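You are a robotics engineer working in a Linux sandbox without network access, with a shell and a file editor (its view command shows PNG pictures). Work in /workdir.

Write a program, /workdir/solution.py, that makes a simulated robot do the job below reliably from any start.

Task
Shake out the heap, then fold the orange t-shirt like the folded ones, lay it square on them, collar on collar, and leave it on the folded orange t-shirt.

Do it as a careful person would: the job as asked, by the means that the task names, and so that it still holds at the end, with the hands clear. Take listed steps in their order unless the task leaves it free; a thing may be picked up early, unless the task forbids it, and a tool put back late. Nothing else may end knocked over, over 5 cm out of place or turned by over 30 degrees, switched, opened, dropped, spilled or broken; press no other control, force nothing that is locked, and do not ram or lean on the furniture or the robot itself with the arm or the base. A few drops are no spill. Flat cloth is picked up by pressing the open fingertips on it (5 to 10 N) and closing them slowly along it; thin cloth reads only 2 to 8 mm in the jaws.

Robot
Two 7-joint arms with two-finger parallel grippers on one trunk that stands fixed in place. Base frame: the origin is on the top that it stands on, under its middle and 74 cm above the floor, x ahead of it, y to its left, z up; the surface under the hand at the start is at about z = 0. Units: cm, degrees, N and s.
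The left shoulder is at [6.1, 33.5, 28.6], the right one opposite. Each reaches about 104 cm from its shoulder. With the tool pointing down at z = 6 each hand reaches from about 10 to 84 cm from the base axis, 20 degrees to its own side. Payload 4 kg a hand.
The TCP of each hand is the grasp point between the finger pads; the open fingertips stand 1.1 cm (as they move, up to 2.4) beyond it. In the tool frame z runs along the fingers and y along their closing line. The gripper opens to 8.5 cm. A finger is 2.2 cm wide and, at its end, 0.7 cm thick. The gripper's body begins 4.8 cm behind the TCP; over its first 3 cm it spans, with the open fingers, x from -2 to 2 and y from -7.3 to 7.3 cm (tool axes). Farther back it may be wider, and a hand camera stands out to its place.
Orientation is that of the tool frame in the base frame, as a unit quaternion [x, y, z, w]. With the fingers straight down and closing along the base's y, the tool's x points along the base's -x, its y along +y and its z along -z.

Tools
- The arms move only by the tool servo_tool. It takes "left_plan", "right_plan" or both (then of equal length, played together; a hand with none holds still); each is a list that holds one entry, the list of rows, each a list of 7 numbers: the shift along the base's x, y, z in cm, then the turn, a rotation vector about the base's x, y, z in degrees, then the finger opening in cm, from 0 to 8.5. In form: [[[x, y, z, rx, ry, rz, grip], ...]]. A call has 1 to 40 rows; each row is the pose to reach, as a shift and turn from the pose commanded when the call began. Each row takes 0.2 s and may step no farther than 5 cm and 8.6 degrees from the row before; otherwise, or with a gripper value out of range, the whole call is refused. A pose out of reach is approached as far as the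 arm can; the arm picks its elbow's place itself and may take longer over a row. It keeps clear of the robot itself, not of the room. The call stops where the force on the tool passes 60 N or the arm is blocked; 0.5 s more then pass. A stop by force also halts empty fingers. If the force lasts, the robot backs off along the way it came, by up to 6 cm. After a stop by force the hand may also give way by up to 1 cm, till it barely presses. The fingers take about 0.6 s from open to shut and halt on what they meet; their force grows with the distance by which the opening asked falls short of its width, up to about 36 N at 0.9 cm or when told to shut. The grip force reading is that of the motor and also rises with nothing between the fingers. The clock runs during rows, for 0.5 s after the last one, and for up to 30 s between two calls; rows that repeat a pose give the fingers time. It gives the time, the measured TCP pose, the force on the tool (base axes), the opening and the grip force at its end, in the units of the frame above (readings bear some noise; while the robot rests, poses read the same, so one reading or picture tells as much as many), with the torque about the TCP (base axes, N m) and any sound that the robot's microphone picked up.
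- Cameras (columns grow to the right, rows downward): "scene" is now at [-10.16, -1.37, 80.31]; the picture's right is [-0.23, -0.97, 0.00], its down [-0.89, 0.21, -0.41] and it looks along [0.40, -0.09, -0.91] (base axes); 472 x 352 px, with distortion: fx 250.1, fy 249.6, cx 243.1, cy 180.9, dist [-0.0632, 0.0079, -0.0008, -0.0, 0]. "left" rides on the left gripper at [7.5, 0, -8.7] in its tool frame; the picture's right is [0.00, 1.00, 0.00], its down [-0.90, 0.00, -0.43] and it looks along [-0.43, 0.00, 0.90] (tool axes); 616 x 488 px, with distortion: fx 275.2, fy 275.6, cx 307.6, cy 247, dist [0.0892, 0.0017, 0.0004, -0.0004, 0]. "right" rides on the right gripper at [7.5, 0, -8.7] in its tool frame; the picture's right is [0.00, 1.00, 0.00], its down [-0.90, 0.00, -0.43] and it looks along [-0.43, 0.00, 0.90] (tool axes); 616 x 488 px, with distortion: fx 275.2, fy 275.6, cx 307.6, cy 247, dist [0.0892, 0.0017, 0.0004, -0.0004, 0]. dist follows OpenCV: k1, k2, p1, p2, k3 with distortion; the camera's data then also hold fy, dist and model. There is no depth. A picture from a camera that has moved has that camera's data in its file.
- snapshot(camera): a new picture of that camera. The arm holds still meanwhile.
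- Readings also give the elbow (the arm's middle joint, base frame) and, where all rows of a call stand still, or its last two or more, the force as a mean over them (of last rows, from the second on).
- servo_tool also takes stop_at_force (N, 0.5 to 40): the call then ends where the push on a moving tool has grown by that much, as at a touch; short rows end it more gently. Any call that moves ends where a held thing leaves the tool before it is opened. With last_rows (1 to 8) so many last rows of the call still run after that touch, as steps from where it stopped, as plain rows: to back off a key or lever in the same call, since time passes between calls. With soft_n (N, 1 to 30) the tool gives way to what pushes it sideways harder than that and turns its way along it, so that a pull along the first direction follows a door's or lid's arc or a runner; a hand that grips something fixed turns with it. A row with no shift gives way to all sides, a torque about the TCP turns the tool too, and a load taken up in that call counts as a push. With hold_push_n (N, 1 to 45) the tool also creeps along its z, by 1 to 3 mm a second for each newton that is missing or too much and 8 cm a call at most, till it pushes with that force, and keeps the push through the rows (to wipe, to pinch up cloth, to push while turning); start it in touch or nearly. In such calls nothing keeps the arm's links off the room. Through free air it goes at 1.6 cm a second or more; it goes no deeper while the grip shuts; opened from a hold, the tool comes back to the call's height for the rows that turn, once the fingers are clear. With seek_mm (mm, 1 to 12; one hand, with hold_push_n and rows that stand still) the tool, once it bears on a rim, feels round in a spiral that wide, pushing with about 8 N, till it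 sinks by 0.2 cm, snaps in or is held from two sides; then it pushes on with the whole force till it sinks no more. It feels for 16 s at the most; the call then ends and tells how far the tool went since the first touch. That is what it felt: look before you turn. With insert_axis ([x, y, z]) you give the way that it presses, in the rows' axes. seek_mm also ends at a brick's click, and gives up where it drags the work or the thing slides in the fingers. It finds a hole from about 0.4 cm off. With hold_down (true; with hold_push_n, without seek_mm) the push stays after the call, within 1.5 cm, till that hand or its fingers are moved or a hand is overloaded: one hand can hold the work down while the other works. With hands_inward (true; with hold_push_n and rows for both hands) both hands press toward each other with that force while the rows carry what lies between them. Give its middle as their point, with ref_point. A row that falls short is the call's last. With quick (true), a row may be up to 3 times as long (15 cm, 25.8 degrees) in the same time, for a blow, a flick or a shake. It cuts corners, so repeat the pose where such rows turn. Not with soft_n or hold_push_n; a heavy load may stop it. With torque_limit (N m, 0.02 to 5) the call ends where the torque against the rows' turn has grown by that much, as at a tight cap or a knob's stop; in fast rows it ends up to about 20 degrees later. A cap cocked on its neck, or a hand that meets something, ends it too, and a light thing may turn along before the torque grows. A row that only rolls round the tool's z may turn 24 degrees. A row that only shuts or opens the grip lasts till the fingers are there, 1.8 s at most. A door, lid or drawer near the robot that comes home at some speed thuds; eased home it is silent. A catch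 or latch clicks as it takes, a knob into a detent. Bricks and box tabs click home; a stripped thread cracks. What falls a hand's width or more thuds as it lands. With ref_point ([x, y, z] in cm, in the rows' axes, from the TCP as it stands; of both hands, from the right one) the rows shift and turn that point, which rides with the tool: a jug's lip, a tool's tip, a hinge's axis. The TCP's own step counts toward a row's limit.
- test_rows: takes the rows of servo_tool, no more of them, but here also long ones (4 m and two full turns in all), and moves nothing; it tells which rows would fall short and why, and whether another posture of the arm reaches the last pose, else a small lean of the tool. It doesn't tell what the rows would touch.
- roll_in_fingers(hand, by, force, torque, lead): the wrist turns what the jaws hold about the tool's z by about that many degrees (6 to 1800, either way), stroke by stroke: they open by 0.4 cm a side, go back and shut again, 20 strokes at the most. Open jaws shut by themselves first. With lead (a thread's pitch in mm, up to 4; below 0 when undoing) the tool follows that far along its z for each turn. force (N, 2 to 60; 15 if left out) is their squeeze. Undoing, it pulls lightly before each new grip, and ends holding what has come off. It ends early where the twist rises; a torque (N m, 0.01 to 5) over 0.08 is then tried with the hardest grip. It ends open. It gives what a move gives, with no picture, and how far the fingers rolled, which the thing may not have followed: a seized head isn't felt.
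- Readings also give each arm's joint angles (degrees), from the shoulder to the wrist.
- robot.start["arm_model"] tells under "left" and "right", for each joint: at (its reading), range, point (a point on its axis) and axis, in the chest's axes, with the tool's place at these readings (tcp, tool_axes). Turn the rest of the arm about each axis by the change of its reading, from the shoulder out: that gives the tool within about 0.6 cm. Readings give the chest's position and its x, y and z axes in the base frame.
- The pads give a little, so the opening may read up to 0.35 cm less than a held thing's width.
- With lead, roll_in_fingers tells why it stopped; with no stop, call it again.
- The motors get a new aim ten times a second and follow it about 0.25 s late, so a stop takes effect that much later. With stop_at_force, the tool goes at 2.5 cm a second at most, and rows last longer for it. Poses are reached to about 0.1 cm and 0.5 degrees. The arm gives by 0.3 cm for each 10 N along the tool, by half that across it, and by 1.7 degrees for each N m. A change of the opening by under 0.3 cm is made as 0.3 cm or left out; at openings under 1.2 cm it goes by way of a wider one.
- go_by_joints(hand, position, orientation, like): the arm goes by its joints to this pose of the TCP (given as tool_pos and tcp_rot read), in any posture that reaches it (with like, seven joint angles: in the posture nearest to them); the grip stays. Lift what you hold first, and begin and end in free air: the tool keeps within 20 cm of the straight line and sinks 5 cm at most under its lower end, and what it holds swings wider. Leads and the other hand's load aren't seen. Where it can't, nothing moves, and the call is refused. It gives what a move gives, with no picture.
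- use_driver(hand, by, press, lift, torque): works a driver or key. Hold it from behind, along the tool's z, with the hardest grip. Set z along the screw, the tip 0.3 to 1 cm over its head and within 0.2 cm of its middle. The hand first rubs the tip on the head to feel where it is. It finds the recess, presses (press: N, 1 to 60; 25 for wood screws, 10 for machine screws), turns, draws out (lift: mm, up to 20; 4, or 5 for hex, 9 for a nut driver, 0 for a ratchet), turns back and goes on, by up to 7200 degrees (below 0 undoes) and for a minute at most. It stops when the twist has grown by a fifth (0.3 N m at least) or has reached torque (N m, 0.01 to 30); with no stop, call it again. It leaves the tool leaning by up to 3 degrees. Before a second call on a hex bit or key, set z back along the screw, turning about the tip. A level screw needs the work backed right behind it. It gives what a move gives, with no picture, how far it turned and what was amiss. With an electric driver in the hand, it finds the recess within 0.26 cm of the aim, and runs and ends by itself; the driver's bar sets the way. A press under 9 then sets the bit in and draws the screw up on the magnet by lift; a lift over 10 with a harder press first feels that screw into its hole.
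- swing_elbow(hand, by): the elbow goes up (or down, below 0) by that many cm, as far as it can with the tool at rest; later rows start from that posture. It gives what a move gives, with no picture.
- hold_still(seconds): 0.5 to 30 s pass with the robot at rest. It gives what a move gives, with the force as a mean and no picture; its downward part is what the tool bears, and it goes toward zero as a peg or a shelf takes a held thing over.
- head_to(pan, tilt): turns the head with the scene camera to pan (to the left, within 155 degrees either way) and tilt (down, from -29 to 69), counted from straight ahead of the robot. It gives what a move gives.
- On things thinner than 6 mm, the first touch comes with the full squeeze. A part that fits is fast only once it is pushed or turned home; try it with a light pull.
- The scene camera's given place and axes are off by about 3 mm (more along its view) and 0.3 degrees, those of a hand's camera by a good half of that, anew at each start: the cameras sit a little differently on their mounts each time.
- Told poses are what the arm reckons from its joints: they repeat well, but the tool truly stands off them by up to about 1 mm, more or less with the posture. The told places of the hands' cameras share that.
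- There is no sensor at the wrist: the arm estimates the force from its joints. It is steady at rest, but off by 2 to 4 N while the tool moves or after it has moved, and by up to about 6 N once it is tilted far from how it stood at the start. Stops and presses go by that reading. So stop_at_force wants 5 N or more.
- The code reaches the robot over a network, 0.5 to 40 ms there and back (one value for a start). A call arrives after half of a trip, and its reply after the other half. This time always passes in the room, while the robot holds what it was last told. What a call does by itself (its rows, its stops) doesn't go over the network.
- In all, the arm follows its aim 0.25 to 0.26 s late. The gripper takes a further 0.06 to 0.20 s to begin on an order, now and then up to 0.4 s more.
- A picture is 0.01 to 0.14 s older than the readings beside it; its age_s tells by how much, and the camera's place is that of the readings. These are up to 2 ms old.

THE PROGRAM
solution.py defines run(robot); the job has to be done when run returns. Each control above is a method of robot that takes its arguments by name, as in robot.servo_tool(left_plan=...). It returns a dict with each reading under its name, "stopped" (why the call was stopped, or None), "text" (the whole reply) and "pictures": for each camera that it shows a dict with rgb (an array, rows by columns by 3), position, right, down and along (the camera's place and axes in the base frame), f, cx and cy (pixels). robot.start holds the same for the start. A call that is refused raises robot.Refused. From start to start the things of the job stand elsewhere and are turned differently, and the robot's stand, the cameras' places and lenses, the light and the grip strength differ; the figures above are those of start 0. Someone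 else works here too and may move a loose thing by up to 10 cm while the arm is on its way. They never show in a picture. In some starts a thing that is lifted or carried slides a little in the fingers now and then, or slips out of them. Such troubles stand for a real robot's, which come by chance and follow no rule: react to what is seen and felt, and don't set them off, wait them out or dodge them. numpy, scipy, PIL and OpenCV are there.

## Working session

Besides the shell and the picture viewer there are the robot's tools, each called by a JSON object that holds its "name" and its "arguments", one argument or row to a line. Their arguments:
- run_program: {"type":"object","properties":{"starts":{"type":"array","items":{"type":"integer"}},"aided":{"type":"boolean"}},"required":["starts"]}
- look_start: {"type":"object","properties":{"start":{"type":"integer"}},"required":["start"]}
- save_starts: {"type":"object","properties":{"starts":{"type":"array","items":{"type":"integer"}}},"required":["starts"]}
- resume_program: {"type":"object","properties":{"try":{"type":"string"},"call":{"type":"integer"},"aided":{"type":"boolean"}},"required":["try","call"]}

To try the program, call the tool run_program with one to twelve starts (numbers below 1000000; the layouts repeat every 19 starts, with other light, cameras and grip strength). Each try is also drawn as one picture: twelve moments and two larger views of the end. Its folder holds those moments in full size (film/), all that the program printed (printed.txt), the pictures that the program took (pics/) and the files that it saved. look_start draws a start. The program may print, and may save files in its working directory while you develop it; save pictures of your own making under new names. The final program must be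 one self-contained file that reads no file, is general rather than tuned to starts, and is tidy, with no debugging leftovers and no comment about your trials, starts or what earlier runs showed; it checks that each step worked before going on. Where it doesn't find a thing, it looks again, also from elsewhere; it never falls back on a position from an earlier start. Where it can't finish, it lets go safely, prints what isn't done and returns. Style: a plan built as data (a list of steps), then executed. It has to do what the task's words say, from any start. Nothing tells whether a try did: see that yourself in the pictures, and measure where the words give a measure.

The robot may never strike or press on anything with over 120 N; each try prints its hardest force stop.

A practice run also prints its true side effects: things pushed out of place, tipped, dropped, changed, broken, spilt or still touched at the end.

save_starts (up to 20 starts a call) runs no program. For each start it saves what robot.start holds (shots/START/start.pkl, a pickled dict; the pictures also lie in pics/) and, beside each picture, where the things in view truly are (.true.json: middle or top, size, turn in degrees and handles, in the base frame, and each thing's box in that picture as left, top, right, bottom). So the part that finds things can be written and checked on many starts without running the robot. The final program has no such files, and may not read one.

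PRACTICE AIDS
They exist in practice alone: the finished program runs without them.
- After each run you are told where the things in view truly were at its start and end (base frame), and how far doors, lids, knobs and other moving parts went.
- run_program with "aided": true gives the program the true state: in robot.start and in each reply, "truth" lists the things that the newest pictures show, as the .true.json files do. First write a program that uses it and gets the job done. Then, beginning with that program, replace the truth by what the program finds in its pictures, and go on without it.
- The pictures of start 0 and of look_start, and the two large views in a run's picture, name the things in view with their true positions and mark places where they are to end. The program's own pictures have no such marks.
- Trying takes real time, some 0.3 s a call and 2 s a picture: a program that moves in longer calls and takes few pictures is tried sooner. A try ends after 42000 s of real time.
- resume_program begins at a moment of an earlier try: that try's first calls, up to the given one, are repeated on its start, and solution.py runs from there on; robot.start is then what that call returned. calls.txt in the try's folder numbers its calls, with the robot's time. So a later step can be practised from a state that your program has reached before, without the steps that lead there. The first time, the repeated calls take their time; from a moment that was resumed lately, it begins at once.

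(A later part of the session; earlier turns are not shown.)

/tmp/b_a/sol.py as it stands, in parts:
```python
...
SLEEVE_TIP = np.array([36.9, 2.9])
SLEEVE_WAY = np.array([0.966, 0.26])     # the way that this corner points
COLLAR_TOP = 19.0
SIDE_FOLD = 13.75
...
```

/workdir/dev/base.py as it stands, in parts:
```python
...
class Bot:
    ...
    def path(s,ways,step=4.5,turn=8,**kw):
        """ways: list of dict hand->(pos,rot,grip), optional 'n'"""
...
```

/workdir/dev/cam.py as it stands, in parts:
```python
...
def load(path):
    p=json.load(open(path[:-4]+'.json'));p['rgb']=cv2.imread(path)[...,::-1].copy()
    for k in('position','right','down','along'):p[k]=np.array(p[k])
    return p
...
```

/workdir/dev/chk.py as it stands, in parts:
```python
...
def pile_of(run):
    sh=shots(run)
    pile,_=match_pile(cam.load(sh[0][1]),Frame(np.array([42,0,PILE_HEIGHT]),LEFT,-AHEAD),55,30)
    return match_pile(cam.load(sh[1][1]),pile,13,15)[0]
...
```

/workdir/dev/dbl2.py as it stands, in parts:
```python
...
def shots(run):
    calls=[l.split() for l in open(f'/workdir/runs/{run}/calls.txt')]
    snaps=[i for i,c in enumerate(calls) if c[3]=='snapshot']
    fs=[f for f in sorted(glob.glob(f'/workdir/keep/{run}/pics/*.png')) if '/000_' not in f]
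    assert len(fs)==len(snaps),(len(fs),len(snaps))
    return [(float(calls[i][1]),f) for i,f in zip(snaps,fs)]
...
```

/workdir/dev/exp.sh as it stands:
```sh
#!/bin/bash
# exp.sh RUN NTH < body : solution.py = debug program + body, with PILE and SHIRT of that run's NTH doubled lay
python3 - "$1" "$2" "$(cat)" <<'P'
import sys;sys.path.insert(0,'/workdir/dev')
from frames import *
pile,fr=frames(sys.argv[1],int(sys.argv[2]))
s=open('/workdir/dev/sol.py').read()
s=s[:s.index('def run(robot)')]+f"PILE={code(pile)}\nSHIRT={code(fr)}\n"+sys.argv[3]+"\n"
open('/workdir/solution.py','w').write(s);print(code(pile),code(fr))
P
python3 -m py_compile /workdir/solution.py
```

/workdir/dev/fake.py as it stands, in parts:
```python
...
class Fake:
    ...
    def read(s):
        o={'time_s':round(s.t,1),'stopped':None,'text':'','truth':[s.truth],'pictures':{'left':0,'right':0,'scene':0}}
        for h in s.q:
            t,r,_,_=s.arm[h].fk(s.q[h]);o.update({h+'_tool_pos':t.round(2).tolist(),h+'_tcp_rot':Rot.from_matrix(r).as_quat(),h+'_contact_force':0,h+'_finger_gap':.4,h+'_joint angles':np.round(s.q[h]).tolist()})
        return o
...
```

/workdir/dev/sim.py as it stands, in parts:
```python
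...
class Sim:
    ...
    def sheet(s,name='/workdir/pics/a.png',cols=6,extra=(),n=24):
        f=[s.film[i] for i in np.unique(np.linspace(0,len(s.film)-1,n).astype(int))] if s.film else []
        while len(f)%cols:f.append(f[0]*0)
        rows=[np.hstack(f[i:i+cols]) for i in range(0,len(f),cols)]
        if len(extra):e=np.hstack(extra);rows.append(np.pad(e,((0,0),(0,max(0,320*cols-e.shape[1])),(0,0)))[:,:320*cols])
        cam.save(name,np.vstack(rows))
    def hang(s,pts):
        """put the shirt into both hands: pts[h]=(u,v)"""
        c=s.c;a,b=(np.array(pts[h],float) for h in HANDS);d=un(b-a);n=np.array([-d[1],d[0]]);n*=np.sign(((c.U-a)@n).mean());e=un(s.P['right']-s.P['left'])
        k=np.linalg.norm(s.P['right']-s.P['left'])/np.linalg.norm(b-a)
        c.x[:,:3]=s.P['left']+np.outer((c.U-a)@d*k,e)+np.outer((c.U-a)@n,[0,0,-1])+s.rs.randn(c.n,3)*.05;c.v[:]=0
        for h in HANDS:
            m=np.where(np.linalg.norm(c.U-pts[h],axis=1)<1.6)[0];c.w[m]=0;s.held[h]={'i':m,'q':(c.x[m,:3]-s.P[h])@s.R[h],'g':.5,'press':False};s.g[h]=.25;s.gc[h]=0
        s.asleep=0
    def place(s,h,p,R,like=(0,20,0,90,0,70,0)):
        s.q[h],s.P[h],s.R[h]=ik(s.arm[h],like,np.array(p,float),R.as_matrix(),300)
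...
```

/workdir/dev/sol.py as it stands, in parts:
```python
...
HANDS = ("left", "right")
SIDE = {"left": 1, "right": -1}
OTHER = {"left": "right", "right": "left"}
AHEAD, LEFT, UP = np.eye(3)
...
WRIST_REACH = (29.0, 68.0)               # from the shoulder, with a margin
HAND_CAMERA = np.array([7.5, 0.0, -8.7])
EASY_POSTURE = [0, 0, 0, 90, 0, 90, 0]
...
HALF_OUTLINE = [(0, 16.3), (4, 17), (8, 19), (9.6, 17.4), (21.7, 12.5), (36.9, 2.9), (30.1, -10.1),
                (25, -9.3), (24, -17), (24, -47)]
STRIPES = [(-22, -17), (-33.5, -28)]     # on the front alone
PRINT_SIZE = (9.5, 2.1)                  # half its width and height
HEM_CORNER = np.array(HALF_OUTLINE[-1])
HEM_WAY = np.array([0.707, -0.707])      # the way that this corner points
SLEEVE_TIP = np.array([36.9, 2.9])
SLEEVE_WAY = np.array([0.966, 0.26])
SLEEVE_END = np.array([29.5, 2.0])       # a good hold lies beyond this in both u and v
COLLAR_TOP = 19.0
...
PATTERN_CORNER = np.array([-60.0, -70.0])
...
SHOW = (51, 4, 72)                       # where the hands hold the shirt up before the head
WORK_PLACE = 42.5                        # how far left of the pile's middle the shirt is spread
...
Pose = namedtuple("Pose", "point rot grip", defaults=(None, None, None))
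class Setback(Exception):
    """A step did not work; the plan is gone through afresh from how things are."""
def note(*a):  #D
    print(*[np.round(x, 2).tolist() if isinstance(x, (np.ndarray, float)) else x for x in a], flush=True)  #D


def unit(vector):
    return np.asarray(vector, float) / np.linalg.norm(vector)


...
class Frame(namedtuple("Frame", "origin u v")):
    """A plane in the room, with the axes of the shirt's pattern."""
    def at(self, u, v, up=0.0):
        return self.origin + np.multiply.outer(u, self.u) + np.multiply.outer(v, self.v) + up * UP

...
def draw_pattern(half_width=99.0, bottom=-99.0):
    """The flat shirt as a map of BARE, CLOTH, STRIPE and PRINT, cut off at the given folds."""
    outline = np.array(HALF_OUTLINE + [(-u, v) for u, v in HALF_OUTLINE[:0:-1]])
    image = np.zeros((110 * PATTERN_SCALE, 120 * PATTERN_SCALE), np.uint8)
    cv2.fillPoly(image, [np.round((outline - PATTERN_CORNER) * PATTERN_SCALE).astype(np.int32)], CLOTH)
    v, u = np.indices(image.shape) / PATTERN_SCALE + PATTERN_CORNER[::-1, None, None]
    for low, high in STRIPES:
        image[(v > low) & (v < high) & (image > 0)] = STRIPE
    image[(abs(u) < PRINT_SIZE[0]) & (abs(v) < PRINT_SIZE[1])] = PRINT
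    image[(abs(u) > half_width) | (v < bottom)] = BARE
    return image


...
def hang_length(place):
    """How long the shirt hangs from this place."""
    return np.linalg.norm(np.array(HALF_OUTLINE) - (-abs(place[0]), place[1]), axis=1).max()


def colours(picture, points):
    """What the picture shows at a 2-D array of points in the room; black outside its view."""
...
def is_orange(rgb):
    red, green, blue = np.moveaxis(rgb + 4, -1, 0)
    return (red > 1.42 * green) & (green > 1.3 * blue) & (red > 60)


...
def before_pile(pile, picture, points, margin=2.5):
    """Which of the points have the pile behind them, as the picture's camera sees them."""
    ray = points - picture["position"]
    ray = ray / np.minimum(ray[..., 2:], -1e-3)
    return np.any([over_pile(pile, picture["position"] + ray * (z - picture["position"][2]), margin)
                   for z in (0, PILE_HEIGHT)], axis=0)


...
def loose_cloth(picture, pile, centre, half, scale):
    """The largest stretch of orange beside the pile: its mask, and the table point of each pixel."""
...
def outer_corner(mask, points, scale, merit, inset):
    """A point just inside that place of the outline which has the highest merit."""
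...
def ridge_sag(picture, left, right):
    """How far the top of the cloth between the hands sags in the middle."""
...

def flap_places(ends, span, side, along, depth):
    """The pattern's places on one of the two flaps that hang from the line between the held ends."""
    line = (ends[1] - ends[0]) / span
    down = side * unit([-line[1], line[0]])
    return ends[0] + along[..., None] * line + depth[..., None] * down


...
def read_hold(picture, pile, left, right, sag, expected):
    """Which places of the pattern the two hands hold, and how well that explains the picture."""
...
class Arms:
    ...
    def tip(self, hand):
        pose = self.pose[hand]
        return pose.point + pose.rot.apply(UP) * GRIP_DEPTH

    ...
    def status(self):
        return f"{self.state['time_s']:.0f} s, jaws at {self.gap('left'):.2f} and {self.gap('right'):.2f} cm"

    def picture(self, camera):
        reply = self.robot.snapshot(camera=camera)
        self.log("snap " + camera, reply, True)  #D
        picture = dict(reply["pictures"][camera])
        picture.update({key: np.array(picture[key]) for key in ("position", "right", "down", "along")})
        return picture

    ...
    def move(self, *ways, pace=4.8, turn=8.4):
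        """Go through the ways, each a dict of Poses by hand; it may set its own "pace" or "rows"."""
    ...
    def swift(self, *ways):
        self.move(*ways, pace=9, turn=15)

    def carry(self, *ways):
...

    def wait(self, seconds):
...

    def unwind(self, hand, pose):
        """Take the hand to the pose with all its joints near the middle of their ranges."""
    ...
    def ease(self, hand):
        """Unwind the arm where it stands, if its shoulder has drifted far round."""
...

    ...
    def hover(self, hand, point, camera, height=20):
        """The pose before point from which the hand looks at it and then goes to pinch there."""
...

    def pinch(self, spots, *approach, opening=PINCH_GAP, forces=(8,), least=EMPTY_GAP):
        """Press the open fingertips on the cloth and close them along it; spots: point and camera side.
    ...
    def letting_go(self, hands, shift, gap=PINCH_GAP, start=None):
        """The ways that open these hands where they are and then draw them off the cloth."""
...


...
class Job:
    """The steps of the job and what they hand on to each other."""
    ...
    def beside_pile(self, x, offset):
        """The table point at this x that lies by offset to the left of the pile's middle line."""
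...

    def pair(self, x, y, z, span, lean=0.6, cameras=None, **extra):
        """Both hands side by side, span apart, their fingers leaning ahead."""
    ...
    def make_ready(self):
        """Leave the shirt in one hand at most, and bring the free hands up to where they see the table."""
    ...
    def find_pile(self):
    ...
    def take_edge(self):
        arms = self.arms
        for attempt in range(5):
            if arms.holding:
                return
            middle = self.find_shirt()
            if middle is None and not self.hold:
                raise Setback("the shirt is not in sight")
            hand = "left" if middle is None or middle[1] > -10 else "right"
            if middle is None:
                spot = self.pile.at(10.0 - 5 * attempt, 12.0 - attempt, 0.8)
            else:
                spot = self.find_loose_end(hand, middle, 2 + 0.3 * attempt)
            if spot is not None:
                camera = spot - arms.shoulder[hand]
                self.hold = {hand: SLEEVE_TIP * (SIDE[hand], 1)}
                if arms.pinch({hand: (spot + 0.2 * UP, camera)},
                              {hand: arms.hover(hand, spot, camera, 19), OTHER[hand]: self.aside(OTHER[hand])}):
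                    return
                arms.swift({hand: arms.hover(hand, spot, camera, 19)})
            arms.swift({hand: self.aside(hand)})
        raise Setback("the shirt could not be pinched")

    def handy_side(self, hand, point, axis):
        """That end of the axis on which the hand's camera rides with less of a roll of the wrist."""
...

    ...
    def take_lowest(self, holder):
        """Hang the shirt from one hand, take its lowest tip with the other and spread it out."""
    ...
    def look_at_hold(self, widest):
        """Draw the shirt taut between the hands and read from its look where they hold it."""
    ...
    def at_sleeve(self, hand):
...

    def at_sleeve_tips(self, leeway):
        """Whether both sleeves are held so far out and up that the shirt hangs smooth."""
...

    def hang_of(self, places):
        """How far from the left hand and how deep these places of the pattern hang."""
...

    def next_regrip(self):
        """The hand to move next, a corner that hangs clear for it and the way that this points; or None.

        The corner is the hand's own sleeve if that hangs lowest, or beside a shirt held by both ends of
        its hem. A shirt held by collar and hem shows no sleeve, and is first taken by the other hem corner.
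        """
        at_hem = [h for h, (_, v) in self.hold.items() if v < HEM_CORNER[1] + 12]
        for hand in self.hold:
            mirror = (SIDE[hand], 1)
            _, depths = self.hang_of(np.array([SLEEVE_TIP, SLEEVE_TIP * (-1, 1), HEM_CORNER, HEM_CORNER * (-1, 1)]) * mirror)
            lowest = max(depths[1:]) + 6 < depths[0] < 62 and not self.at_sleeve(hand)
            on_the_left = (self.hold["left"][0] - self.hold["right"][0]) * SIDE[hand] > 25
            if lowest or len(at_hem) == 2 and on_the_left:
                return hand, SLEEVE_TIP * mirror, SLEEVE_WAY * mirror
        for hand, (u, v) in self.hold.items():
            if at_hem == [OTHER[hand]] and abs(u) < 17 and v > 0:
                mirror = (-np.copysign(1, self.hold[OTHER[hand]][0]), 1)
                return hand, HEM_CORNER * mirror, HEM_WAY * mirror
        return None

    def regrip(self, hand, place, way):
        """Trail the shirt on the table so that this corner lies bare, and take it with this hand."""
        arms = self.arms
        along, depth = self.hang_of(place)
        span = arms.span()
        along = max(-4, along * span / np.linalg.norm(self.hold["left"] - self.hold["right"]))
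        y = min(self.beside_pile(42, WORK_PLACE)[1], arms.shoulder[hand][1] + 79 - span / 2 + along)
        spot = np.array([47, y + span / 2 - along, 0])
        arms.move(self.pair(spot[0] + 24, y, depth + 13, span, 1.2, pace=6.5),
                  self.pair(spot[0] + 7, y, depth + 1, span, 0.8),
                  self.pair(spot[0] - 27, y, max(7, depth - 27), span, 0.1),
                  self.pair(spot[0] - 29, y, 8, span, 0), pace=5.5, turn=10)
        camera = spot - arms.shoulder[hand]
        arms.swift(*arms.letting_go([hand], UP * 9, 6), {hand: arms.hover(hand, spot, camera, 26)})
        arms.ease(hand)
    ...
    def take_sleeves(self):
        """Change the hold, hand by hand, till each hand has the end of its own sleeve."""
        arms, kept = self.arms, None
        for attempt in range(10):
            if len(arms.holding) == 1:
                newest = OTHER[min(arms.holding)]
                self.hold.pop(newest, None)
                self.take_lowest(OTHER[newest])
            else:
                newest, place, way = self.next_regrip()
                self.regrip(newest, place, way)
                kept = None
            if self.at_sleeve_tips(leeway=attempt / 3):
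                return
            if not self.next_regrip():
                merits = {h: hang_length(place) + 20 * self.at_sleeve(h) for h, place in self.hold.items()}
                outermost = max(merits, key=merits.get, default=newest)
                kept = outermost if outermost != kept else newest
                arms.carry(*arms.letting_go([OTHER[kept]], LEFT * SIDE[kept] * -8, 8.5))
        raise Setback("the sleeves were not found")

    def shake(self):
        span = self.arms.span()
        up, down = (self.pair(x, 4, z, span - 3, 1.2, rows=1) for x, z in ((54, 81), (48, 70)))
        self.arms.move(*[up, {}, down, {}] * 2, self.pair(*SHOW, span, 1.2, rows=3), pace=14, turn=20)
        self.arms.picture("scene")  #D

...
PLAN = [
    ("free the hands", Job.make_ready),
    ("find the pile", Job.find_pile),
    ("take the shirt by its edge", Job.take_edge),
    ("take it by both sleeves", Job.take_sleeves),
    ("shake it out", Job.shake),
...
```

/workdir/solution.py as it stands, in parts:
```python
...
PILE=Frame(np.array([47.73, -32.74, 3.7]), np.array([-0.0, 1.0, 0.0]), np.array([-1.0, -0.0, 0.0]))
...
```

```bash
cd /workdir; cat > dev/t_att.py <<'P'
"""python3 dev/t_att.py START uL vL uR vR : take_sleeves from a given two-hand hold, on the stand-in"""
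import sys,os,shutil;sys.path.insert(0,'/workdir/dev')
from sim import *
import sol
st=int(sys.argv[1]);a,b=np.array(sys.argv[2:6],float).reshape(2,2);out=f'/tmp/att{st}';shutil.rmtree(out,True);os.makedirs(out)
s=Sim(st,0,out=out);job=sol.Job(s);A=job.arms
job.make_ready();job.find_pile();L=np.linalg.norm(a-b)
w=job.pair(*sol.SHOW,min(L-3,72),1.2)
for h in HANDS:A.unwind(h,w[h]._replace(grip=8.5))
s.hang({'left':a,'right':b});A.pose={h:A.pose[h]._replace(grip=0) for h in HANDS};A.wait(2);A.holding=set(HANDS);s.film=[]
job.hold={'left':a,'right':b}
try:
    job.look_at_hold(min(L,75));print('next',job.next_regrip());job.take_sleeves();print('DONE',job.hold)
finally:
    print(f't {s.t:.0f}',*[n[:150] for n in s.notes],sep='\n')
    s.sheet(out+'/sheet.png',cols=8,n=24);im=cv2.imread(out+'/sheet.png');cv2.imwrite(out+'/sheet.png',cv2.resize(im,None,fx=.7,fy=.7,interpolation=cv2.INTER_AREA))
P
(timeout 500 python3 dev/t_att.py 13 8 17 -22 -45 > /tmp/o1.txt 2>&1 & timeout 500 python3 dev/t_att.py 8 -8 17 22 -45 > /tmp/o2.txt 2>&1; wait); for k in 1 2; do echo "--- $k"; grep -v '^   [lr] \|snap\| rows $\| rows  $\|^push\|^sag\|^pile' /tmp/o$k.txt | cut -c1-200 | tail -40; done
```

```text
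--- 1
[0s sim 8.0] joints  
[0s sim 14.3] joints  
[1s sim 20.9] joints  
[1s sim 23.1] joints  
fits [(0.93, [[8, 18], [-24, -45]], -1), (0.93, [[8, 18], [-24, -45]], -1), (0.9, [[8, 18], [-23, -46]], 1), (0.9, [[8, 18], [-23, -46]], 1), (0.9, [[8, 18], [-23, -45]], 1)]
hold {'left': array([ 8.25, 18.5 ]), 'right': array([-24.  , -44.75])} 0.93
next ('left', array([ 24., -47.]), array([ 0.707, -0.707]))
corner [45.5, 22.41, 0.0] expected [47.0, 24.66, 0.0] [0.97, -0.24, 0.0]
fits [(0.82, [[22, -46], [-23, -46]], 1), (0.82, [[22, -46], [-23, -46]], -1), (0.82, [[22, -46], [-23, -46]], 1), (0.82, [[22, -46], [-23, -46]], -1), (0.82, [[22, -46], [-23, -46]], 1)]
hold {'left': array([ 21.75, -45.5 ]), 'right': array([-23.25, -45.5 ])} 0.82
corner [62.75, 65.05, 0.0] expected [47.0, 63.55, 0.0] [0.5, 0.87, 0.0]
fits [(0.91, [[31, 5], [-21, -46]], 1), (0.91, [[30, 6], [-20, -46]], 1), (0.91, [[30, 6], [-20, -46]], 1), (0.9, [[32, 4], [-22, -45]], 1), (0.88, [[-30, 5], [22, -46]], 1)]
hold {'left': array([31.,  5.]), 'right': array([-21. , -45.5])} 0.91
corner [44.5, 28.47, 0.0] expected [47.0, 27.22, 0.0] [0.91, -0.4, 0.0]
fits [(0.93, [[30, 6], [-30, -3]], 1), (0.93, [[30, 6], [-30, -3]], -1), (0.93, [[29, 6], [-31, -4]], 1), (0.93, [[29, 6], [-31, -4]], -1), (0.92, [[30, 6], [-30, -2]], 1)]
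hold {'left': array([29.5,  6.5]), 'right': array([-30.  ,  -2.75])} 0.93
tip [55.65, 20.21, 19.5]
tip [55.45, 20.35, 20.2]
tip [56.21, 19.84, 19.15]
fits [(0.83, [[30, 7], [-28, -42]], -1), (0.83, [[30, 7], [-26, -46]], 1), (0.83, [[29, 8], [-26, -45]], 1), (0.81, [[28, 11], [-21, -42]], -1), (0.8, [[-30, 7], [27, -46]], 1)]
hold {'left': array([29.5 ,  7.25]), 'right': array([-27.75, -41.75])} 0.83
tip [46.21, -29.54, 13.9]
tip [46.49, -30.61, 14.6]
tip [45.68, -31.51, 13.91]
fits [(0.84, [[36, 6], [-24, -45]], 1), (0.84, [[35, 6], [-23, -45]], 1), (0.8, [[-36, 6], [25, -45]], 1), (0.8, [[-35, 6], [24, -46]], 1), (0.79, [[33, 8], [-22, -42]], -1)]
hold {'left': array([35.5 ,  5.75]), 'right': array([-24.  , -44.75])} 0.84
corner [42.25, 21.82, 0.0] expected [47.0, 22.57, 0.0] [0.89, -0.45, 0.0]
fits [(0.93, [[35, 2], [-33, 1]], 1), (0.92, [[34, 4], [-34, 0]], 1), (0.92, [[34, 4], [-34, 0]], -1), (0.92, [[34, 4], [-34, 0]], 1), (0.92, [[34, 4], [-34, 0]], -1)]
hold {'left': array([35.25,  2.5 ]), 'right': array([-33.25,   1.25])} 0.93
DONE {'left': array([35.25,  2.5 ]), 'right': array([-33.25,   1.25])}
t 118
36.8 left grips 6 at [(20, -44), (24, -48), (24, -44)]
54.3 left grips 8 at [(28, 4), (28, 8), (32, 4), (32, 8)]
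69.8 right grips 13 at [(-36, 0), (-36, 4), (-32, -4), (-32, 0), (-28, -4)]
85.3 right grips 4 at [(-24, -44)]
98.7 left grips 5 at [(32, 4), (36, 0), (36, 4)]
112.6 right grips 10 at [(-36, 0), (-32, -4), (-32, 0)]
--- 2
fits [(0.92, [[32, 0], [-28, 4]], 1), (0.92, [[32, 0], [-28, 4]], -1), (0.92, [[32, 0], [-28, 4]], 1), (0.92, [[32, 0], [-28, 4]], -1), (0.92, [[32, 0], [-28, 4]], 1)]
hold {'left': array([32.5,  0.5]), 'right': array([-28.25,   4.25])} 0.92
tip [42.23, 5.46, 24.4]
tip [41.88, 5.77, 24.4]
tip [41.74, 5.68, 24.15]
fits [(0.87, [[34, 2], [-22, -39]], -1), (0.85, [[33, 4], [-22, -40]], -1), (0.84, [[34, 2], [-23, -41]], 1), (0.81, [[-34, 2], [23, -41]], 1), (0.77, [[26, 11], [-20, -46]], 1)]
hold {'left': array([34.,  2.]), 'right': array([-22.5 , -38.75])} 0.87
corner [43.5, -4.15, 0.0] expected [47.0, -7.15, 0.0] [0.86, -0.51, 0.0]
fits [(0.94, [[33, 0], [-32, -1]], 1), (0.94, [[33, 0], [-32, -1]], -1), (0.94, [[34, 0], [-32, 0]], 1), (0.94, [[34, 0], [-32, 0]], -1), (0.93, [[35, -1], [-31, 2]], 1)]
hold {'left': array([33.25, -0.25]), 'right': array([-32.5,  -1. ])} 0.94
tip [47.32, 4.87, 19.5]
tip [46.55, 5.45, 21.6]
tip [47.53, 4.73, 19.43]
fits [(0.51, [[34, 14], [-25, -41]], 1), (0.49, [[-33, 16], [25, -40]], 1), (0.48, [[23, 22], [-20, -46]], 1), (0.47, [[26, -52], [-22, 11]], 1), (0.47, [[-26, -52], [22, 11]], 1)]
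hold {'left': array([34., 14.]), 'right': array([-24.75, -41.  ])} 0.51
tip [44.64, 10.86, 17.4]
tip [43.27, 8.65, 17.4]
tip [41.29, 7.34, 16.88]
fits [(0.89, [[28, 8], [-27, -46]], 1), (0.88, [[28, 10], [-26, -46]], 1), (0.87, [[-28, 8], [27, -46]], 1), (0.87, [[-28, 10], [26, -46]], 1), (0.81, [[28, 8], [-28, -46]], -1)]
hold {'left': array([28.,  8.]), 'right': array([-27. , -45.5])} 0.89
tip [42.83, 8.39, 17.4]
tip [42.37, 9.76, 18.1]
tip [41.38, 9.18, 16.96]
fits [(0.91, [[29, 7], [-22, -49]], 1), (0.87, [[-29, 8], [22, -51]], 1), (0.87, [[-30, 7], [23, -50]], 1), (0.87, [[32, 3], [-26, -47]], 1), (0.85, [[29, 8], [-22, -48]], -1)]
hold {'left': array([29.  ,  7.25]), 'right': array([-22.5 , -49.25])} 0.91
corner [45.25, 5.97, 0.0] expected [47.0, 5.47, 0.0] [0.93, -0.36, 0.0]
fits [(0.9, [[29, 5], [-32, 4]], 1), (0.9, [[29, 5], [-32, 4]], -1), (0.9, [[29, 5], [-32, 4]], 1), (0.9, [[29, 5], [-32, 4]], -1), (0.89, [[28, 6], [-32, 4]], 1)]
hold {'left': array([29.,  5.]), 'right': array([-32.5,   3.5])} 0.9
DONE {'left': array([29.,  5.]), 'right': array([-32.5,   3.5])}
t 172
36.1 left grips 9 at [(-24, -48), (-24, -44), (-20, -44), (-16, -44)]
54.8 right grips 17 at [(-36, 0), (-36, 4), (-32, 0), (-32, 4), (-32, 8), (-28, 0), (-28, 4), (-28, 8)]
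68.4 left grips 1 at [(20, -48)]
83.0 left grips 7 at [(32, -4), (32, 0), (36, 0)]
97.6 right grips 12 at [(-24, -48), (-24, -44), (-24, -40), (-20, -44), (-20, -40), (-16, -44)]
111.6 right grips 6 at [(-32, -4), (-32, 0), (-28, -4)]
125.8 right grips 1 at [(-24, -44)]
140.3 left grips 8 at [(28, 4), (28, 8), (32, -4), (32, 0), (32, 4)]
153.4 right grips 1 at [(-20, -48)]
166.6 right grips 8 at [(-36, 0), (-32, -4), (-32, 0)]
```

```bash
cd /workdir; python3 - <<'P'
s=open('dev/sol.py').read()
old=s[s.index('        y = min(self.beside_pile(42, WORK_PLACE)[1], arms.shoulder[hand][1] + 79'):s.index('        camera = spot - arms.shoulder[hand]\n        arms.swift(*arms.letting_go([hand], UP * 9, 6)')]
new='''        x = 46 + 0.8 * (self.hang_of(OUTLINE)[1].max() - depth)
        farthest = arms.shoulder[hand][1] + np.sqrt(PINCH_REACH ** 2 - (x - arms.shoulder[hand][0]) ** 2)
        y = min(self.beside_pile(42, WORK_PLACE)[1], farthest - span / 2 + along)
        spot = np.array([x, y + span / 2 - along, 0])
        arms.move(self.pair(71, y, depth + 13, span, 1.2, pace=6.5), self.pair(54, y, depth + 1, span, 0.8),
                  self.pair(20, y, max(7, depth - 27), span, 0.1), self.pair(18, y, 8, span, 0), pace=5.5, turn=10)
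'''
s=s.replace(old,new)
s=s.replace('''HAND_CAMERA =''','''PINCH_REACH = 89.0                       # along the table, from under the shoulder
HAND_CAMERA =''',1)
s=s.replace('''STRIPES = [''','''OUTLINE = np.array(HALF_OUTLINE + [(-u, v) for u, v in HALF_OUTLINE[:0:-1]])
STRIPES = [''',1)
s=s.replace('''    outline = np.array(HALF_OUTLINE + [(-u, v) for u, v in HALF_OUTLINE[:0:-1]])
''','')
s=s.replace('np.round((outline - PATTERN_CORNER)','np.round((OUTLINE - PATTERN_CORNER)')
s=s.replace('''    return np.linalg.norm(np.array(HALF_OUTLINE) - (-abs(place[0]), place[1]), axis=1).max()''','''    return np.linalg.norm(OUTLINE - place, axis=1).max()''')
open('dev/sol.py','w').write(s)
P
(timeout 500 python3 dev/t_att.py 1 -8 17 22 -45 > /tmp/o1.txt 2>&1 & timeout 500 python3 dev/t_att.py 5 -22 -45 8 17  > /tmp/o2.txt 2>&1; wait); for k in 1 2; do echo "--- $k"; grep -v '^   [lr] \|snap\| rows $\| rows  $\|^push\|^sag\|^pile\|^fits\|^tip' /tmp/o$k.txt | cut -c1-200 | tail -40; done
```

```text
--- 1
[0s sim 8.1] joints  
[0s sim 14.3] joints  
[1s sim 21.3] joints  
[1s sim 24.0] joints  
hold {'left': array([-6.75, 17.75]), 'right': array([ 21.75, -44.75])} 0.91
next ('left', array([-24., -47.]), array([-0.707, -0.707]))
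corner [45.0, 42.49, 0.0] expected [46.0, 40.74, 0.0] [0.96, -0.27, 0.0]
hold {'left': array([-22.5, -42.5]), 'right': array([ 23.25, -44.75])} 0.86
corner [66.13, 39.8, 0.0] expected [60.63, 36.8, 0.0] [0.46, 0.89, 0.0]
hold {'left': array([-20.25, -41.75]), 'right': array([-29.5 ,   7.25])} 0.68
hold {'left': array([ 24. , -48.5]), 'right': array([-27.25,   6.5 ])} 0.94
corner [45.5, 66.38, 0.0] expected [46.0, 66.63, 0.0] [0.93, 0.37, 0.0]
hold {'left': array([32.5,  0.5]), 'right': array([-28. ,   6.5])} 0.92
hold {'left': array([ 23.25, -48.5 ]), 'right': array([-26.75,   8.  ])} 0.93
corner [45.25, 65.74, 0.0] expected [46.0, 66.24, 0.0] [0.94, 0.35, 0.0]
hold {'left': array([31.75, -0.25]), 'right': array([-28. ,   6.5])} 0.93
hold {'left': array([ 28.5, -47. ]), 'right': array([-23.  ,  10.25])} 0.55
hold {'left': array([ 23.25, -47.  ]), 'right': array([-34.,   5.])} 0.93
corner [44.5, 72.46, 0.0] expected [46.0, 72.96, 0.0] [0.9, 0.43, 0.0]
hold {'left': array([31.5, -0.5]), 'right': array([-34.  ,   4.25])} 0.92
DONE {'left': array([31.5, -0.5]), 'right': array([-34.  ,   4.25])}
t 163
37.9 left grips 11 at [(-24, -44), (-20, -44), (-20, -40)]
54.3 right grips 11 at [(-32, 4), (-32, 8), (-28, 4), (-28, 8), (-24, 4), (-24, 8)]
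67.9 left grips 3 at [(20, -48), (20, -44), (24, -48)]
82.4 left grips 5 at [(32, -4), (36, 0)]
96.9 left grips 3 at [(20, -48), (20, -44), (24, -48)]
111.3 left grips 8 at [(32, -4), (32, 0), (36, 0)]
127.2 left grips 5 at [(20, -48), (20, -44), (24, -44)]
142.1 right grips 7 at [(-36, 0), (-36, 4), (-32, 4)]
157.3 left grips 7 at [(32, -4), (32, 0), (36, 0)]
--- 2
[0s sim 6.6] joints  
[0s sim 13.9] joints  
[1s sim 19.9] joints  
[1s sim 22.3] joints  
hold {'left': array([-22.5 , -44.75]), 'right': array([ 8.75, 18.5 ])} 0.92
next ('right', array([ 24., -47.]), array([ 0.707, -0.707]))
corner [47.0, 20.98, 0.0] expected [46.0, 19.98, 0.0] [0.97, 0.25, 0.0]
hold {'left': array([-22.5 , -47.75]), 'right': array([ 22.5 , -47.75])} 0.88
corner [57.88, 26.98, 0.0] expected [58.88, 26.98, 0.0] [0.5, 0.87, 0.0]
hold {'left': array([-24.75, -44.75]), 'right': array([-25.,   8.])} 0.77
corner [41.75, -19.56, 0.0] expected [46.0, -14.31, 0.0] [0.98, -0.2, 0.0]
hold {'left': array([31.  ,  7.25]), 'right': array([-20.75,  11.  ])} 0.86
hold {'left': array([30.5, 11. ]), 'right': array([-24., -50.])} 0.85
corner [46.5, -5.78, 0.0] expected [46.0, -5.53, 0.0] [0.94, -0.35, 0.0]
hold {'left': array([29.5,  8. ]), 'right': array([-32.5,   0.5])} 0.94
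hold {'left': array([29., 11.]), 'right': array([-21.75, -50.75])} 0.89
corner [46.5, -5.2, 0.0] expected [46.0, -3.95, 0.0] [0.95, -0.32, 0.0]
hold {'left': array([30.25,  6.5 ]), 'right': array([-32.5,   0.5])} 0.94
DONE {'left': array([30.25,  6.5 ]), 'right': array([-32.5,   0.5])}
t 137
34.9 right grips 7 at [(20, -48), (20, -44), (24, -48)]
50.9 arms clash -0.5
53.5 right grips 11 at [(-28, 8), (-24, 4), (-24, 8)]
69.1 left grips 7 at [(28, 4), (28, 8), (32, 4), (32, 8)]
85.7 right grips 3 at [(-24, -48), (-20, -48), (-20, -44)]
100.0 right grips 7 at [(-36, 0), (-32, -4), (-32, 0)]
115.3 right grips 1 at [(-20, -48)]
130.1 right grips 7 at [(-36, 0), (-32, -4), (-32, 0)]
```

```bash
cd /workdir; python3 - <<'P'
s=open('dev/sol.py').read()
old=s[s.index('    def next_regrip(self):'):s.index('    def regrip(self')]
new='''    def next_regrip(self):
        """The hand to move next, a corner that hangs clear for it and the way that this points; or None.

        That is a hand's own sleeve, if it hangs lowest. A shirt held by collar and hem shows no sleeve:
        it is taken by its other hem corner, and then has a sleeve hanging at either side.
        """
        at_hem = [h for h, (_, v) in self.hold.items() if v < HEM_CORNER[1] + 12]
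        corners = np.array([SLEEVE_TIP, SLEEVE_TIP * (-1, 1), HEM_CORNER, HEM_CORNER * (-1, 1)])
        for hand, (u, v) in self.hold.items():
            _, depths = self.hang_of(corners * (SIDE[hand], 1))
            other = self.hold[OTHER[hand]][0]
            if max(depths[1:]) + 6 < depths[0] < 62 and not self.at_sleeve(hand):
                corner, way, side = SLEEVE_TIP, SLEEVE_WAY, SIDE[hand]
            elif at_hem == [OTHER[hand]] and abs(u) < 17 and v > 0:
                corner, way, side = HEM_CORNER, HEM_WAY, np.copysign(1, -other)
            elif len(at_hem) == 2 and abs(u - other) > 25:
                corner, way, side = SLEEVE_TIP, SLEEVE_WAY, np.sign(u - other)
            else:
                continue
            return hand, corner * (side, 1), way * (side, 1)
        return None

'''
s=s.replace(old,new)
open('dev/sol.py','w').write(s)
P
cat > /tmp/body.py <<'P'
def run(robot):
    job = Job(robot); a = job.arms
    a.pose = {h: a.pose[h]._replace(grip=0) for h in HANDS}; a.holding = set(HANDS); job.pile = PILE
    job.look_at_hold(75); print("next", job.next_regrip())
    if not job.next_regrip(): return
    try:
        for name, step in PLAN[3:]:
            print("==", name, a.status()); step(job)
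    except Setback as e: print("SETBACK", e)
P
dev/exp.sh 027_start51 0 < /tmp/body.py; sed -i 's/for attempt in range(10):/for attempt in range(7):/' solution.py; cp /tmp/body.py dev/body_att.py; timeout 500 python3 dev/t_att.py 5 -22 -45 8 17 | grep -v '^   [lr] \|snap\| rows $\| rows  $\|^push\|^sag\|^pile\|^fits\|^tip' | cut -c1-200 | tail -30
```

```text
Frame(np.array([44.71, -3.12, 3.7]), np.array([0.1236, 0.9923, 0.0]), np.array([-0.9923, 0.1236, 0.0])) Frame(np.array([40.01, -37.82, 0.6]), np.array([0.0244, 0.9997, 0.0]), np.array([-0.9997, 0.0244, 0.0]))
[0s sim 6.6] joints  
[0s sim 13.9] joints  
[1s sim 19.9] joints  
[1s sim 22.3] joints  
hold {'left': array([-22.5 , -44.75]), 'right': array([ 8.75, 18.5 ])} 0.92
next ('right', array([ 24., -47.]), array([ 0.707, -0.707]))
corner [47.0, 20.98, 0.0] expected [46.0, 19.98, 0.0] [0.97, 0.25, 0.0]
hold {'left': array([-22.5 , -47.75]), 'right': array([ 22.5 , -47.75])} 0.88
corner [57.63, 26.98, 0.0] expected [58.88, 26.98, 0.0] [0.5, 0.87, 0.0]
hold {'left': array([-25.25,   7.25]), 'right': array([ 21., -47.])} 0.87
corner [47.0, -4.78, 0.0] expected [46.0, -3.78, 0.0] [0.94, -0.34, 0.0]
hold {'left': array([31.25,  3.5 ]), 'right': array([ 20.25, -48.5 ])} 0.78
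hold {'left': array([34.  ,  5.75]), 'right': array([-24. , -45.5])} 0.88
corner [47.0, -12.35, 0.0] expected [46.0, -11.35, 0.0] [0.9, -0.44, 0.0]
hold {'left': array([32.25, -2.  ]), 'right': array([-37. ,   3.5])} 0.93
hold {'left': array([ 22.5, -45.5]), 'right': array([-33.5 ,   7.25])} 0.82
corner [45.0, 17.05, 0.0] expected [46.0, 19.05, 0.0] [0.91, 0.41, 0.0]
hold {'left': array([29.25,  4.  ]), 'right': array([-34.75,   5.  ])} 0.91
DONE {'left': array([29.25,  4.  ]), 'right': array([-34.75,   5.  ])}
t 132
34.9 right grips 7 at [(20, -48), (20, -44), (24, -48)]
51.6 left grips 7 at [(-28, 8), (-24, 4), (-24, 8)]
66.4 left grips 6 at [(28, -4), (32, -4), (36, 0)]
82.6 right grips 4 at [(-24, -44)]
97.7 right grips 4 at [(-36, 0), (-36, 4), (-32, 4)]
113.3 left grips 7 at [(20, -48), (20, -44), (24, -48), (24, -44)]
126.5 left grips 11 at [(28, 0), (28, 4), (32, 4), (36, 0), (36, 4)]
```

{"name": "resume_program", "arguments": {
  "try": "027_start51",
  "call": 110
}}

```text
start 51: the program ran to its end; ended at 223 s after 1 calls; force stops 0; side effects: crew shirt is still touched; picture: runs/030_start51/film.png
truly, at the start (base frame, cm): pile top [43.8, -2.8, 3.5], turned 83.0 degrees; orange work t-shirt middle [27.7, 61.7, 4.4], its own corners (two of the hem, then the upper outer ends) [[29.3, 71.0, 0.4], [29.3, 60.2, 0.2], [17.3, 72.8, 1.2], [35.2, 66.8, 0.1]], the middle of its top edge [21.8, 51.9, 0.4], 12% lying open; folded orange t-shirt middle [44.1, -2.9, 2.9], turned 84.0 degrees; folded orange t-shirt middle [43.7, -2.8, 0.9], turned 81.0 degrees
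truly, at the end (base frame, cm): pile top [43.8, -2.8, 3.5], turned 83.0 degrees; orange work t-shirt middle [48.7, 9.8, 61.3], its own corners (two of the hem, then the upper outer ends) [[51.1, -26.9, 64.4], [50.6, -13.0, 47.4], [54.1, 28.7, 52.9], [47.8, 14.9, 42.9]], the middle of its top edge [45.5, 37.4, 73.2], 21% lying open
[1s sim ] snap scene 
sag 4.95 70.66
pile [45.06, -2.39, 3.7] -6.4 0.95 1.06
fits [(0.8, [[22, 12], [-27, -43]], -1), (0.8, [[22, 12], [-28, -44]], -1), (0.79, [[19, 14], [-24, -48]], 1), (0.79, [[24, 11], [-26, -45]], 1), (0.79, [[23, 11], [-28, -44]], 1)]
hold {'left': array([21.75, 12.5 ]), 'right': array([-27.  , -43.25])} 0.8
next None
```

```bash
cd /workdir; cat > dev/t_stuck.py <<'P'
import sys;sys.path.insert(0,'/workdir/dev')
from chk import *
sol.note=lambda *a:None
for run,t0,t1 in(('027_start51',200,650),('027_start31',180,345),('027_start34',160,530)):
    pile=pile_of(run);sh=[s for s in shots(run) if t0<s[0]<t1]
    for i,(t,f) in enumerate(sh):
        if 'scene' not in f or i and t-sh[i-1][0]<.3 or i+1<len(sh) and 'scene' in sh[i+1][1] and sh[i+1][0]-t<2:continue
        p=cam.load(f);best=None
        for span in(66,70,74):
            l,r=np.array([51,4+span/2,72.]),np.array([51,4-span/2,72.])
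            sag=ridge_sag(p,l,r);h,sc=read_hold(p,pile,l,r,sag,{})
            if best is None or sc>best[0]:best=(sc,span,sag,h)
        print(run,t,round(best[0],2),best[1],round(best[2],1),[v.round().tolist() for v in best[3].values()],flush=True)
P
timeout 550 python3 dev/t_stuck.py
```

```text
027_start51 205.0 0.85 70 3.0 [[23.0, 14.0], [-26.0, -42.0]]
027_start51 223.0 0.81 66 4.5 [[21.0, 10.0], [-26.0, -42.0]]
027_start51 244.6 0.73 70 4.3 [[1.0, -48.0], [-3.0, 24.0]]
027_start51 262.4 0.79 66 3.1 [[21.0, 12.0], [-25.0, -44.0]]
027_start51 281.1 0.77 70 1.0 [[21.0, 15.0], [-26.0, -46.0]]
027_start51 300.9 0.8 66 1.5 [[19.0, 12.0], [-26.0, -42.0]]
027_start51 320.8 0.74 70 1.8 [[24.0, 12.0], [-27.0, -43.0]]
027_start51 343.7 0.75 66 1.5 [[22.0, 12.0], [-25.0, -42.0]]
027_start51 359.7 0.87 66 0.9 [[12.0, 19.0], [-21.0, -41.0]]
027_start51 390.0 0.83 66 5.1 [[14.0, 18.0], [-22.0, -44.0]]
027_start51 407.7 0.73 66 2.1 [[4.0, -51.0], [-1.0, 20.0]]
027_start51 426.3 0.76 66 1.1 [[18.0, 17.0], [-22.0, -42.0]]
027_start51 447.8 0.72 74 1.9 [[22.0, 16.0], [-27.0, -46.0]]
027_start51 465.9 0.8 70 1.3 [[9.0, -51.0], [-7.0, 21.0]]
027_start51 482.2 0.82 66 2.3 [[4.0, -49.0], [-1.0, 20.0]]
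027_start51 501.2 0.77 70 2.8 [[22.0, 14.0], [-25.0, -45.0]]
027_start51 519.6 0.7 66 5.0 [[25.0, -42.0], [-23.0, 11.0]]
027_start51 538.5 0.88 70 2.4 [[13.0, 22.0], [-22.0, -43.0]]
027_start51 560.5 0.78 70 3.8 [[8.0, -52.0], [-8.0, 22.0]]
027_start51 590.6 0.79 70 4.8 [[3.0, -52.0], [-5.0, 22.0]]
027_start51 607.6 0.65 66 0.0 [[1.0, -52.0], [-1.0, 18.0]]
027_start51 627.9 0.78 66 1.3 [[2.0, -48.0], [-2.0, 19.0]]
027_start51 645.4 0.84 66 2.2 [[3.0, -45.0], [-4.0, 21.0]]
027_start31 183.1 0.85 70 3.9 [[15.0, 16.0], [-19.0, -50.0]]
027_start31 202.2 0.82 70 2.2 [[24.0, 10.0], [-24.0, -46.0]]
027_start31 219.9 0.83 70 3.2 [[24.0, 12.0], [-20.0, -45.0]]
027_start31 241.3 0.78 66 3.3 [[37.0, 16.0], [-37.0, 9.0]]
027_start31 261.9 0.89 74 4.8 [[26.0, 12.0], [-26.0, -46.0]]
027_start31 278.3 0.89 74 6.6 [[-40.0, 0.0], [19.0, -48.0]]
027_start31 299.6 0.9 66 4.1 [[41.0, 7.0], [-28.0, -3.0]]
027_start31 318.3 0.85 66 9.7 [[35.0, 2.0], [-26.0, -31.0]]
027_start31 338.7 0.85 74 7.5 [[34.0, 6.0], [-20.0, -46.0]]
027_start34 161.6 0.57 66 4.5 [[0.0, 20.0], [0.0, -49.0]]
027_start34 179.6 0.93 74 4.7 [[22.0, -49.0], [-26.0, 11.0]]
027_start34 202.1 0.69 66 2.7 [[-37.0, 2.0], [34.0, 12.0]]
027_start34 220.4 0.85 70 5.0 [[-34.0, 1.0], [26.0, -46.0]]
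027_start34 240.0 0.61 66 6.3 [[34.0, 2.0], [-36.0, 14.0]]
027_start34 276.2 0.92 74 4.9 [[36.0, 1.0], [-22.0, -45.0]]
027_start34 293.7 0.92 66 3.7 [[37.0, 5.0], [-31.0, 4.0]]
027_start34 310.7 0.93 66 4.9 [[32.0, -1.0], [-19.0, -44.0]]
027_start34 332.6 0.94 66 4.8 [[36.0, 6.0], [-34.0, 4.0]]
027_start34 446.2 0.82 66 4.1 [[14.0, 15.0], [-18.0, -49.0]]
027_start34 475.5 0.84 74 3.2 [[28.0, 12.0], [-26.0, -47.0]]
027_start34 493.3 0.85 70 2.5 [[23.0, 12.0], [-22.0, -46.0]]
027_start34 510.2 0.83 74 6.6 [[27.0, 14.0], [-27.0, -44.0]]
027_start34 528.6 0.93 74 6.4 [[33.0, 5.0], [-25.0, -44.0]]
```

```bash
cd /workdir; python3 - <<'P'
s=open('dev/sol.py').read()
s=s.replace('''HEM_WAY = np.array([0.707, -0.707])      # the way that this corner points
''','')
s=s.replace('''SLEEVE_WAY = np.array([0.966, 0.26])
''','''SLEEVE_WAY = np.array([0.966, 0.26])     # the way that this corner points
''')
s=s.replace('''def flap_places(''','''def lowest_corner(picture, pile, left, right):
    """How far from the left hand and how deep the lowest corner of the cloth between the hands hangs."""
    along, depth = np.meshgrid(np.arange(0, np.linalg.norm(right - left), 0.5), np.arange(0, 55, 0.5))
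    points = Frame(left, unit(right - left), -UP).at(along, depth)
    seen = is_orange(colours(picture, points)) & ~before_pile(pile, picture, points)
    _, parts = cv2.connectedComponents(cv2.morphologyEx(seen.astype(np.uint8), cv2.MORPH_OPEN, np.ones((4, 4))))
    cloth = parts == max(1, np.bincount(parts[parts > 0], minlength=2).argmax())
    if not cloth.any():
        raise Setback("the shirt is not in sight")
    bottom = cloth & (depth > depth[cloth].max() - 2)
    return along[bottom].mean(), depth[bottom].max()


def flap_places(''')
old=s[s.index('    def next_regrip(self):'):s.index('    def shake(self):')]
new='''    def clear_sleeve(self):
        """The hand that can take a sleeve next and that sleeve's side; None if no sleeve hangs clear.

        That is the hand's own sleeve if it hangs lowest, or the nearer one of a shirt held by its hem.
        """
        corners = np.array([SLEEVE_TIP, SLEEVE_TIP * (-1, 1), HEM_CORNER, HEM_CORNER * (-1, 1)])
        for hand, (u, v) in self.hold.items():
            _, depths = self.hang_of(corners * (SIDE[hand], 1))
            other_u, other_v = self.hold[OTHER[hand]]
            if max(depths[1:]) + 6 < depths[0] < 62 and not self.at_sleeve(hand):
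                return hand, SIDE[hand]
            if max(v, other_v) < HEM_CORNER[1] + 12 and abs(u - other_u) > 25:
                return hand, np.sign(u - other_u)
        return None

    def take_sleeve(self, hand, side):
        place, way = SLEEVE_TIP * (side, 1), SLEEVE_WAY * (side, 1)
        line = self.hold["right"] - self.hold["left"]
        along, depth = self.hang_of(place)
        down = unit(place - self.hold["left"] - unit(line) * along)
        outward = unit(AHEAD * (way @ down + 0.3) - LEFT * (way @ unit(line)))
        higher = self.hang_of(OUTLINE)[1].max() - depth
        self.hold[hand] = place - 2.5 * way
        self.regrip(hand, max(-4, along * self.arms.span() / np.linalg.norm(line)), depth, higher, outward)

    def take_hem(self):
        """A shirt held by collar and hem shows no sleeve, but its other hem corner; the farther hand takes that."""
        arms = self.arms
        along, depth = lowest_corner(arms.picture("scene"), self.pile, arms.tip("left"), arms.tip("right"))
        hand = "left" if along > arms.span() / 2 else "right"
        note("lowest", along, depth, hand)  #D
        self.hold = {h: HEM_CORNER * (SIDE[h], 1) for h in HANDS}
        self.regrip(hand, along, depth, 0, AHEAD)
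        return hand

    def regrip(self, hand, along, depth, higher, outward):
        """Trail the shirt on the table so that a corner lies bare, and take that with this hand.

        The corner hangs so far along from the left hand, so deep, and by so much higher than the lowest one.
        """
        arms = self.arms
        span, x = arms.span(), 46 + 0.8 * higher
        farthest = arms.shoulder[hand][1] + np.sqrt(PINCH_REACH ** 2 - (x - arms.shoulder[hand][0]) ** 2)
        y = min(self.beside_pile(42, WORK_PLACE)[1], farthest - span / 2 + along)
        spot = np.array([x, y + span / 2 - along, 0])
        arms.move(self.pair(71, y, depth + 13, span, 1.2, pace=6.5), self.pair(54, y, depth + 1, span, 0.8),
                  self.pair(20, y, max(7, depth - 27), span, 0.1), self.pair(18, y, 8, span, 0), pace=5.5, turn=10)
        camera = spot - arms.shoulder[hand]
        arms.swift(*arms.letting_go([hand], UP * 9, 6), {hand: arms.hover(hand, spot, camera, 26)})
        arms.ease(hand)
        for height in (30, 26):
            mask, points = loose_cloth(arms.picture(hand), self.pile, spot, (16, 16), 4)
            corner = outer_corner(mask, points, 4, points @ outward, 1.8)
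            note("corner", corner, "expected", spot, outward)  #D
            if corner is not None and arms.pinch({hand: (corner, self.handy_side(hand, corner, np.cross(outward, UP)))}):
                break
            arms.swift({hand: arms.hover(hand, spot, camera, height)})
        else:
            raise Setback("the corner could not be pinched")
        length = np.linalg.norm(self.hold["left"] - self.hold["right"])
        span = min(arms.span(), 0.88 * length)
        arms.carry({hand: Pose(arms.pose[hand].point + UP * 8)},
                   self.pair(42, y * 0.6, 40, 0.85 * span, 0.4), self.pair(*SHOW, span, 1.2), {})
        self.look_at_hold(length if self.at_sleeve(OTHER[hand]) else 0.88 * length)

    def take_sleeves(self):
        """Change the hold, hand by hand, till each hand has the end of its own sleeve."""
        arms, kept, fruitless = self.arms, None, 0
        for attempt in range(12):
            if len(arms.holding) == 1:
                newest, fruitless = OTHER[min(arms.holding)], fruitless + 1
                self.hold.pop(newest, None)
                self.take_lowest(OTHER[newest])
            elif self.clear_sleeve():
                (newest, side), kept, fruitless = self.clear_sleeve(), None, 0
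                self.take_sleeve(newest, side)
            else:
                newest, kept, fruitless = self.take_hem(), None, 0
            if self.at_sleeve_tips(leeway=min(attempt / 3, 3)):
                return
            if not self.clear_sleeve() and fruitless < 2:
                merits = {h: hang_length(place) + 20 * self.at_sleeve(h) for h, place in self.hold.items()}
                outermost = max(merits, key=merits.get, default=newest)
                kept = outermost if outermost != kept else newest
                arms.carry(*arms.letting_go([OTHER[kept]], LEFT * SIDE[kept] * -8, 8.5))
        raise Setback("the sleeves were not found")

'''
s=s.replace(old,new)
open('dev/sol.py','w').write(s)
P
cat > dev/t_low.py <<'P'
import sys;sys.path.insert(0,'/workdir/dev')
from chk import *
sol.note=lambda *a:None
for run,t0,t1 in(('027_start51',180,650),('027_start31',180,345),('027_start34',160,530)):
    pile=pile_of(run);sh=[s for s in shots(run) if t0<s[0]<t1];out=[]
    for i,(t,f) in enumerate(sh):
        if 'scene' not in f or i and t-sh[i-1][0]<.3 or i+1<len(sh) and 'scene' in sh[i+1][1] and sh[i+1][0]-t<2:continue
        p=cam.load(f);span=71;l,r=np.array([51,4+span/2,72.]),np.array([51,4-span/2,72.])
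        out.append((round(t),*np.round(lowest_corner(p,pile,l,r)).astype(int).tolist()))
    print(run,out)
run='027_start51';pile=pile_of(run);f=[f for t,f in shots(run) if 660<t<668 and 'scene' in f][-1];p=cam.load(f)
for span in(30,34,38,42):
    l,r=np.array([51,4+span/2,72.]),np.array([51,4-span/2,72.]);sag=ridge_sag(p,l,r)
    print(span,sag,read_hold(p,pile,l,r,sag,{h:HEM_CORNER*(SIDE[h],1) for h in HANDS}))
P
python3 dev/t_low.py
```

```text
027_start51 [(183, 14, 28), (205, 42, 40), (223, 44, 36), (245, 42, 34), (262, 44, 36), (281, 44, 40), (301, 46, 38), (321, 45, 36), (344, 47, 35), (360, 52, 44), (390, 51, 41), (408, 57, 32), (426, 51, 35), (448, 51, 32), (466, 37, 32), (482, 54, 39), (501, 35, 34), (520, 30, 33), (538, 53, 44), (560, 52, 36), (591, 51, 38), (608, 55, 29), (628, 56, 32), (645, 50, 41)]
027_start31 [(183, 28, 38), (202, 40, 42), (220, 40, 42), (241, 36, 54), (262, 40, 40), (278, 47, 54), (300, 29, 53), (318, 47, 37), (339, 48, 48)]
027_start34 [(162, 22, 30), (180, 32, 44), (202, 39, 26), (220, 48, 46), (240, 28, 54), (276, 52, 48), (294, 34, 52), (311, 50, 49), (333, 32, 52), (446, 27, 37), (476, 38, 41), (493, 38, 41), (510, 39, 36), (529, 46, 44)]
30 1.4491758241758241 ({'left': array([ 19.5, -48.5]), 'right': array([-19.5 , -47.75])}, np.float64(0.6901578072323633))
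34 1.2852130325814535 ({'left': array([ 21.  , -47.75]), 'right': array([-21. , -48.5])}, np.float64(0.6824679801188153))
38 1.2852130325814535 ({'left': array([ 24. , -48.5]), 'right': array([-23.25, -47.75])}, np.float64(0.6801595936741441))
42 1.160833333333333 ({'left': array([ 25.5, -48.5]), 'right': array([-25.5 , -47.75])}, np.float64(0.665752037578323))
```

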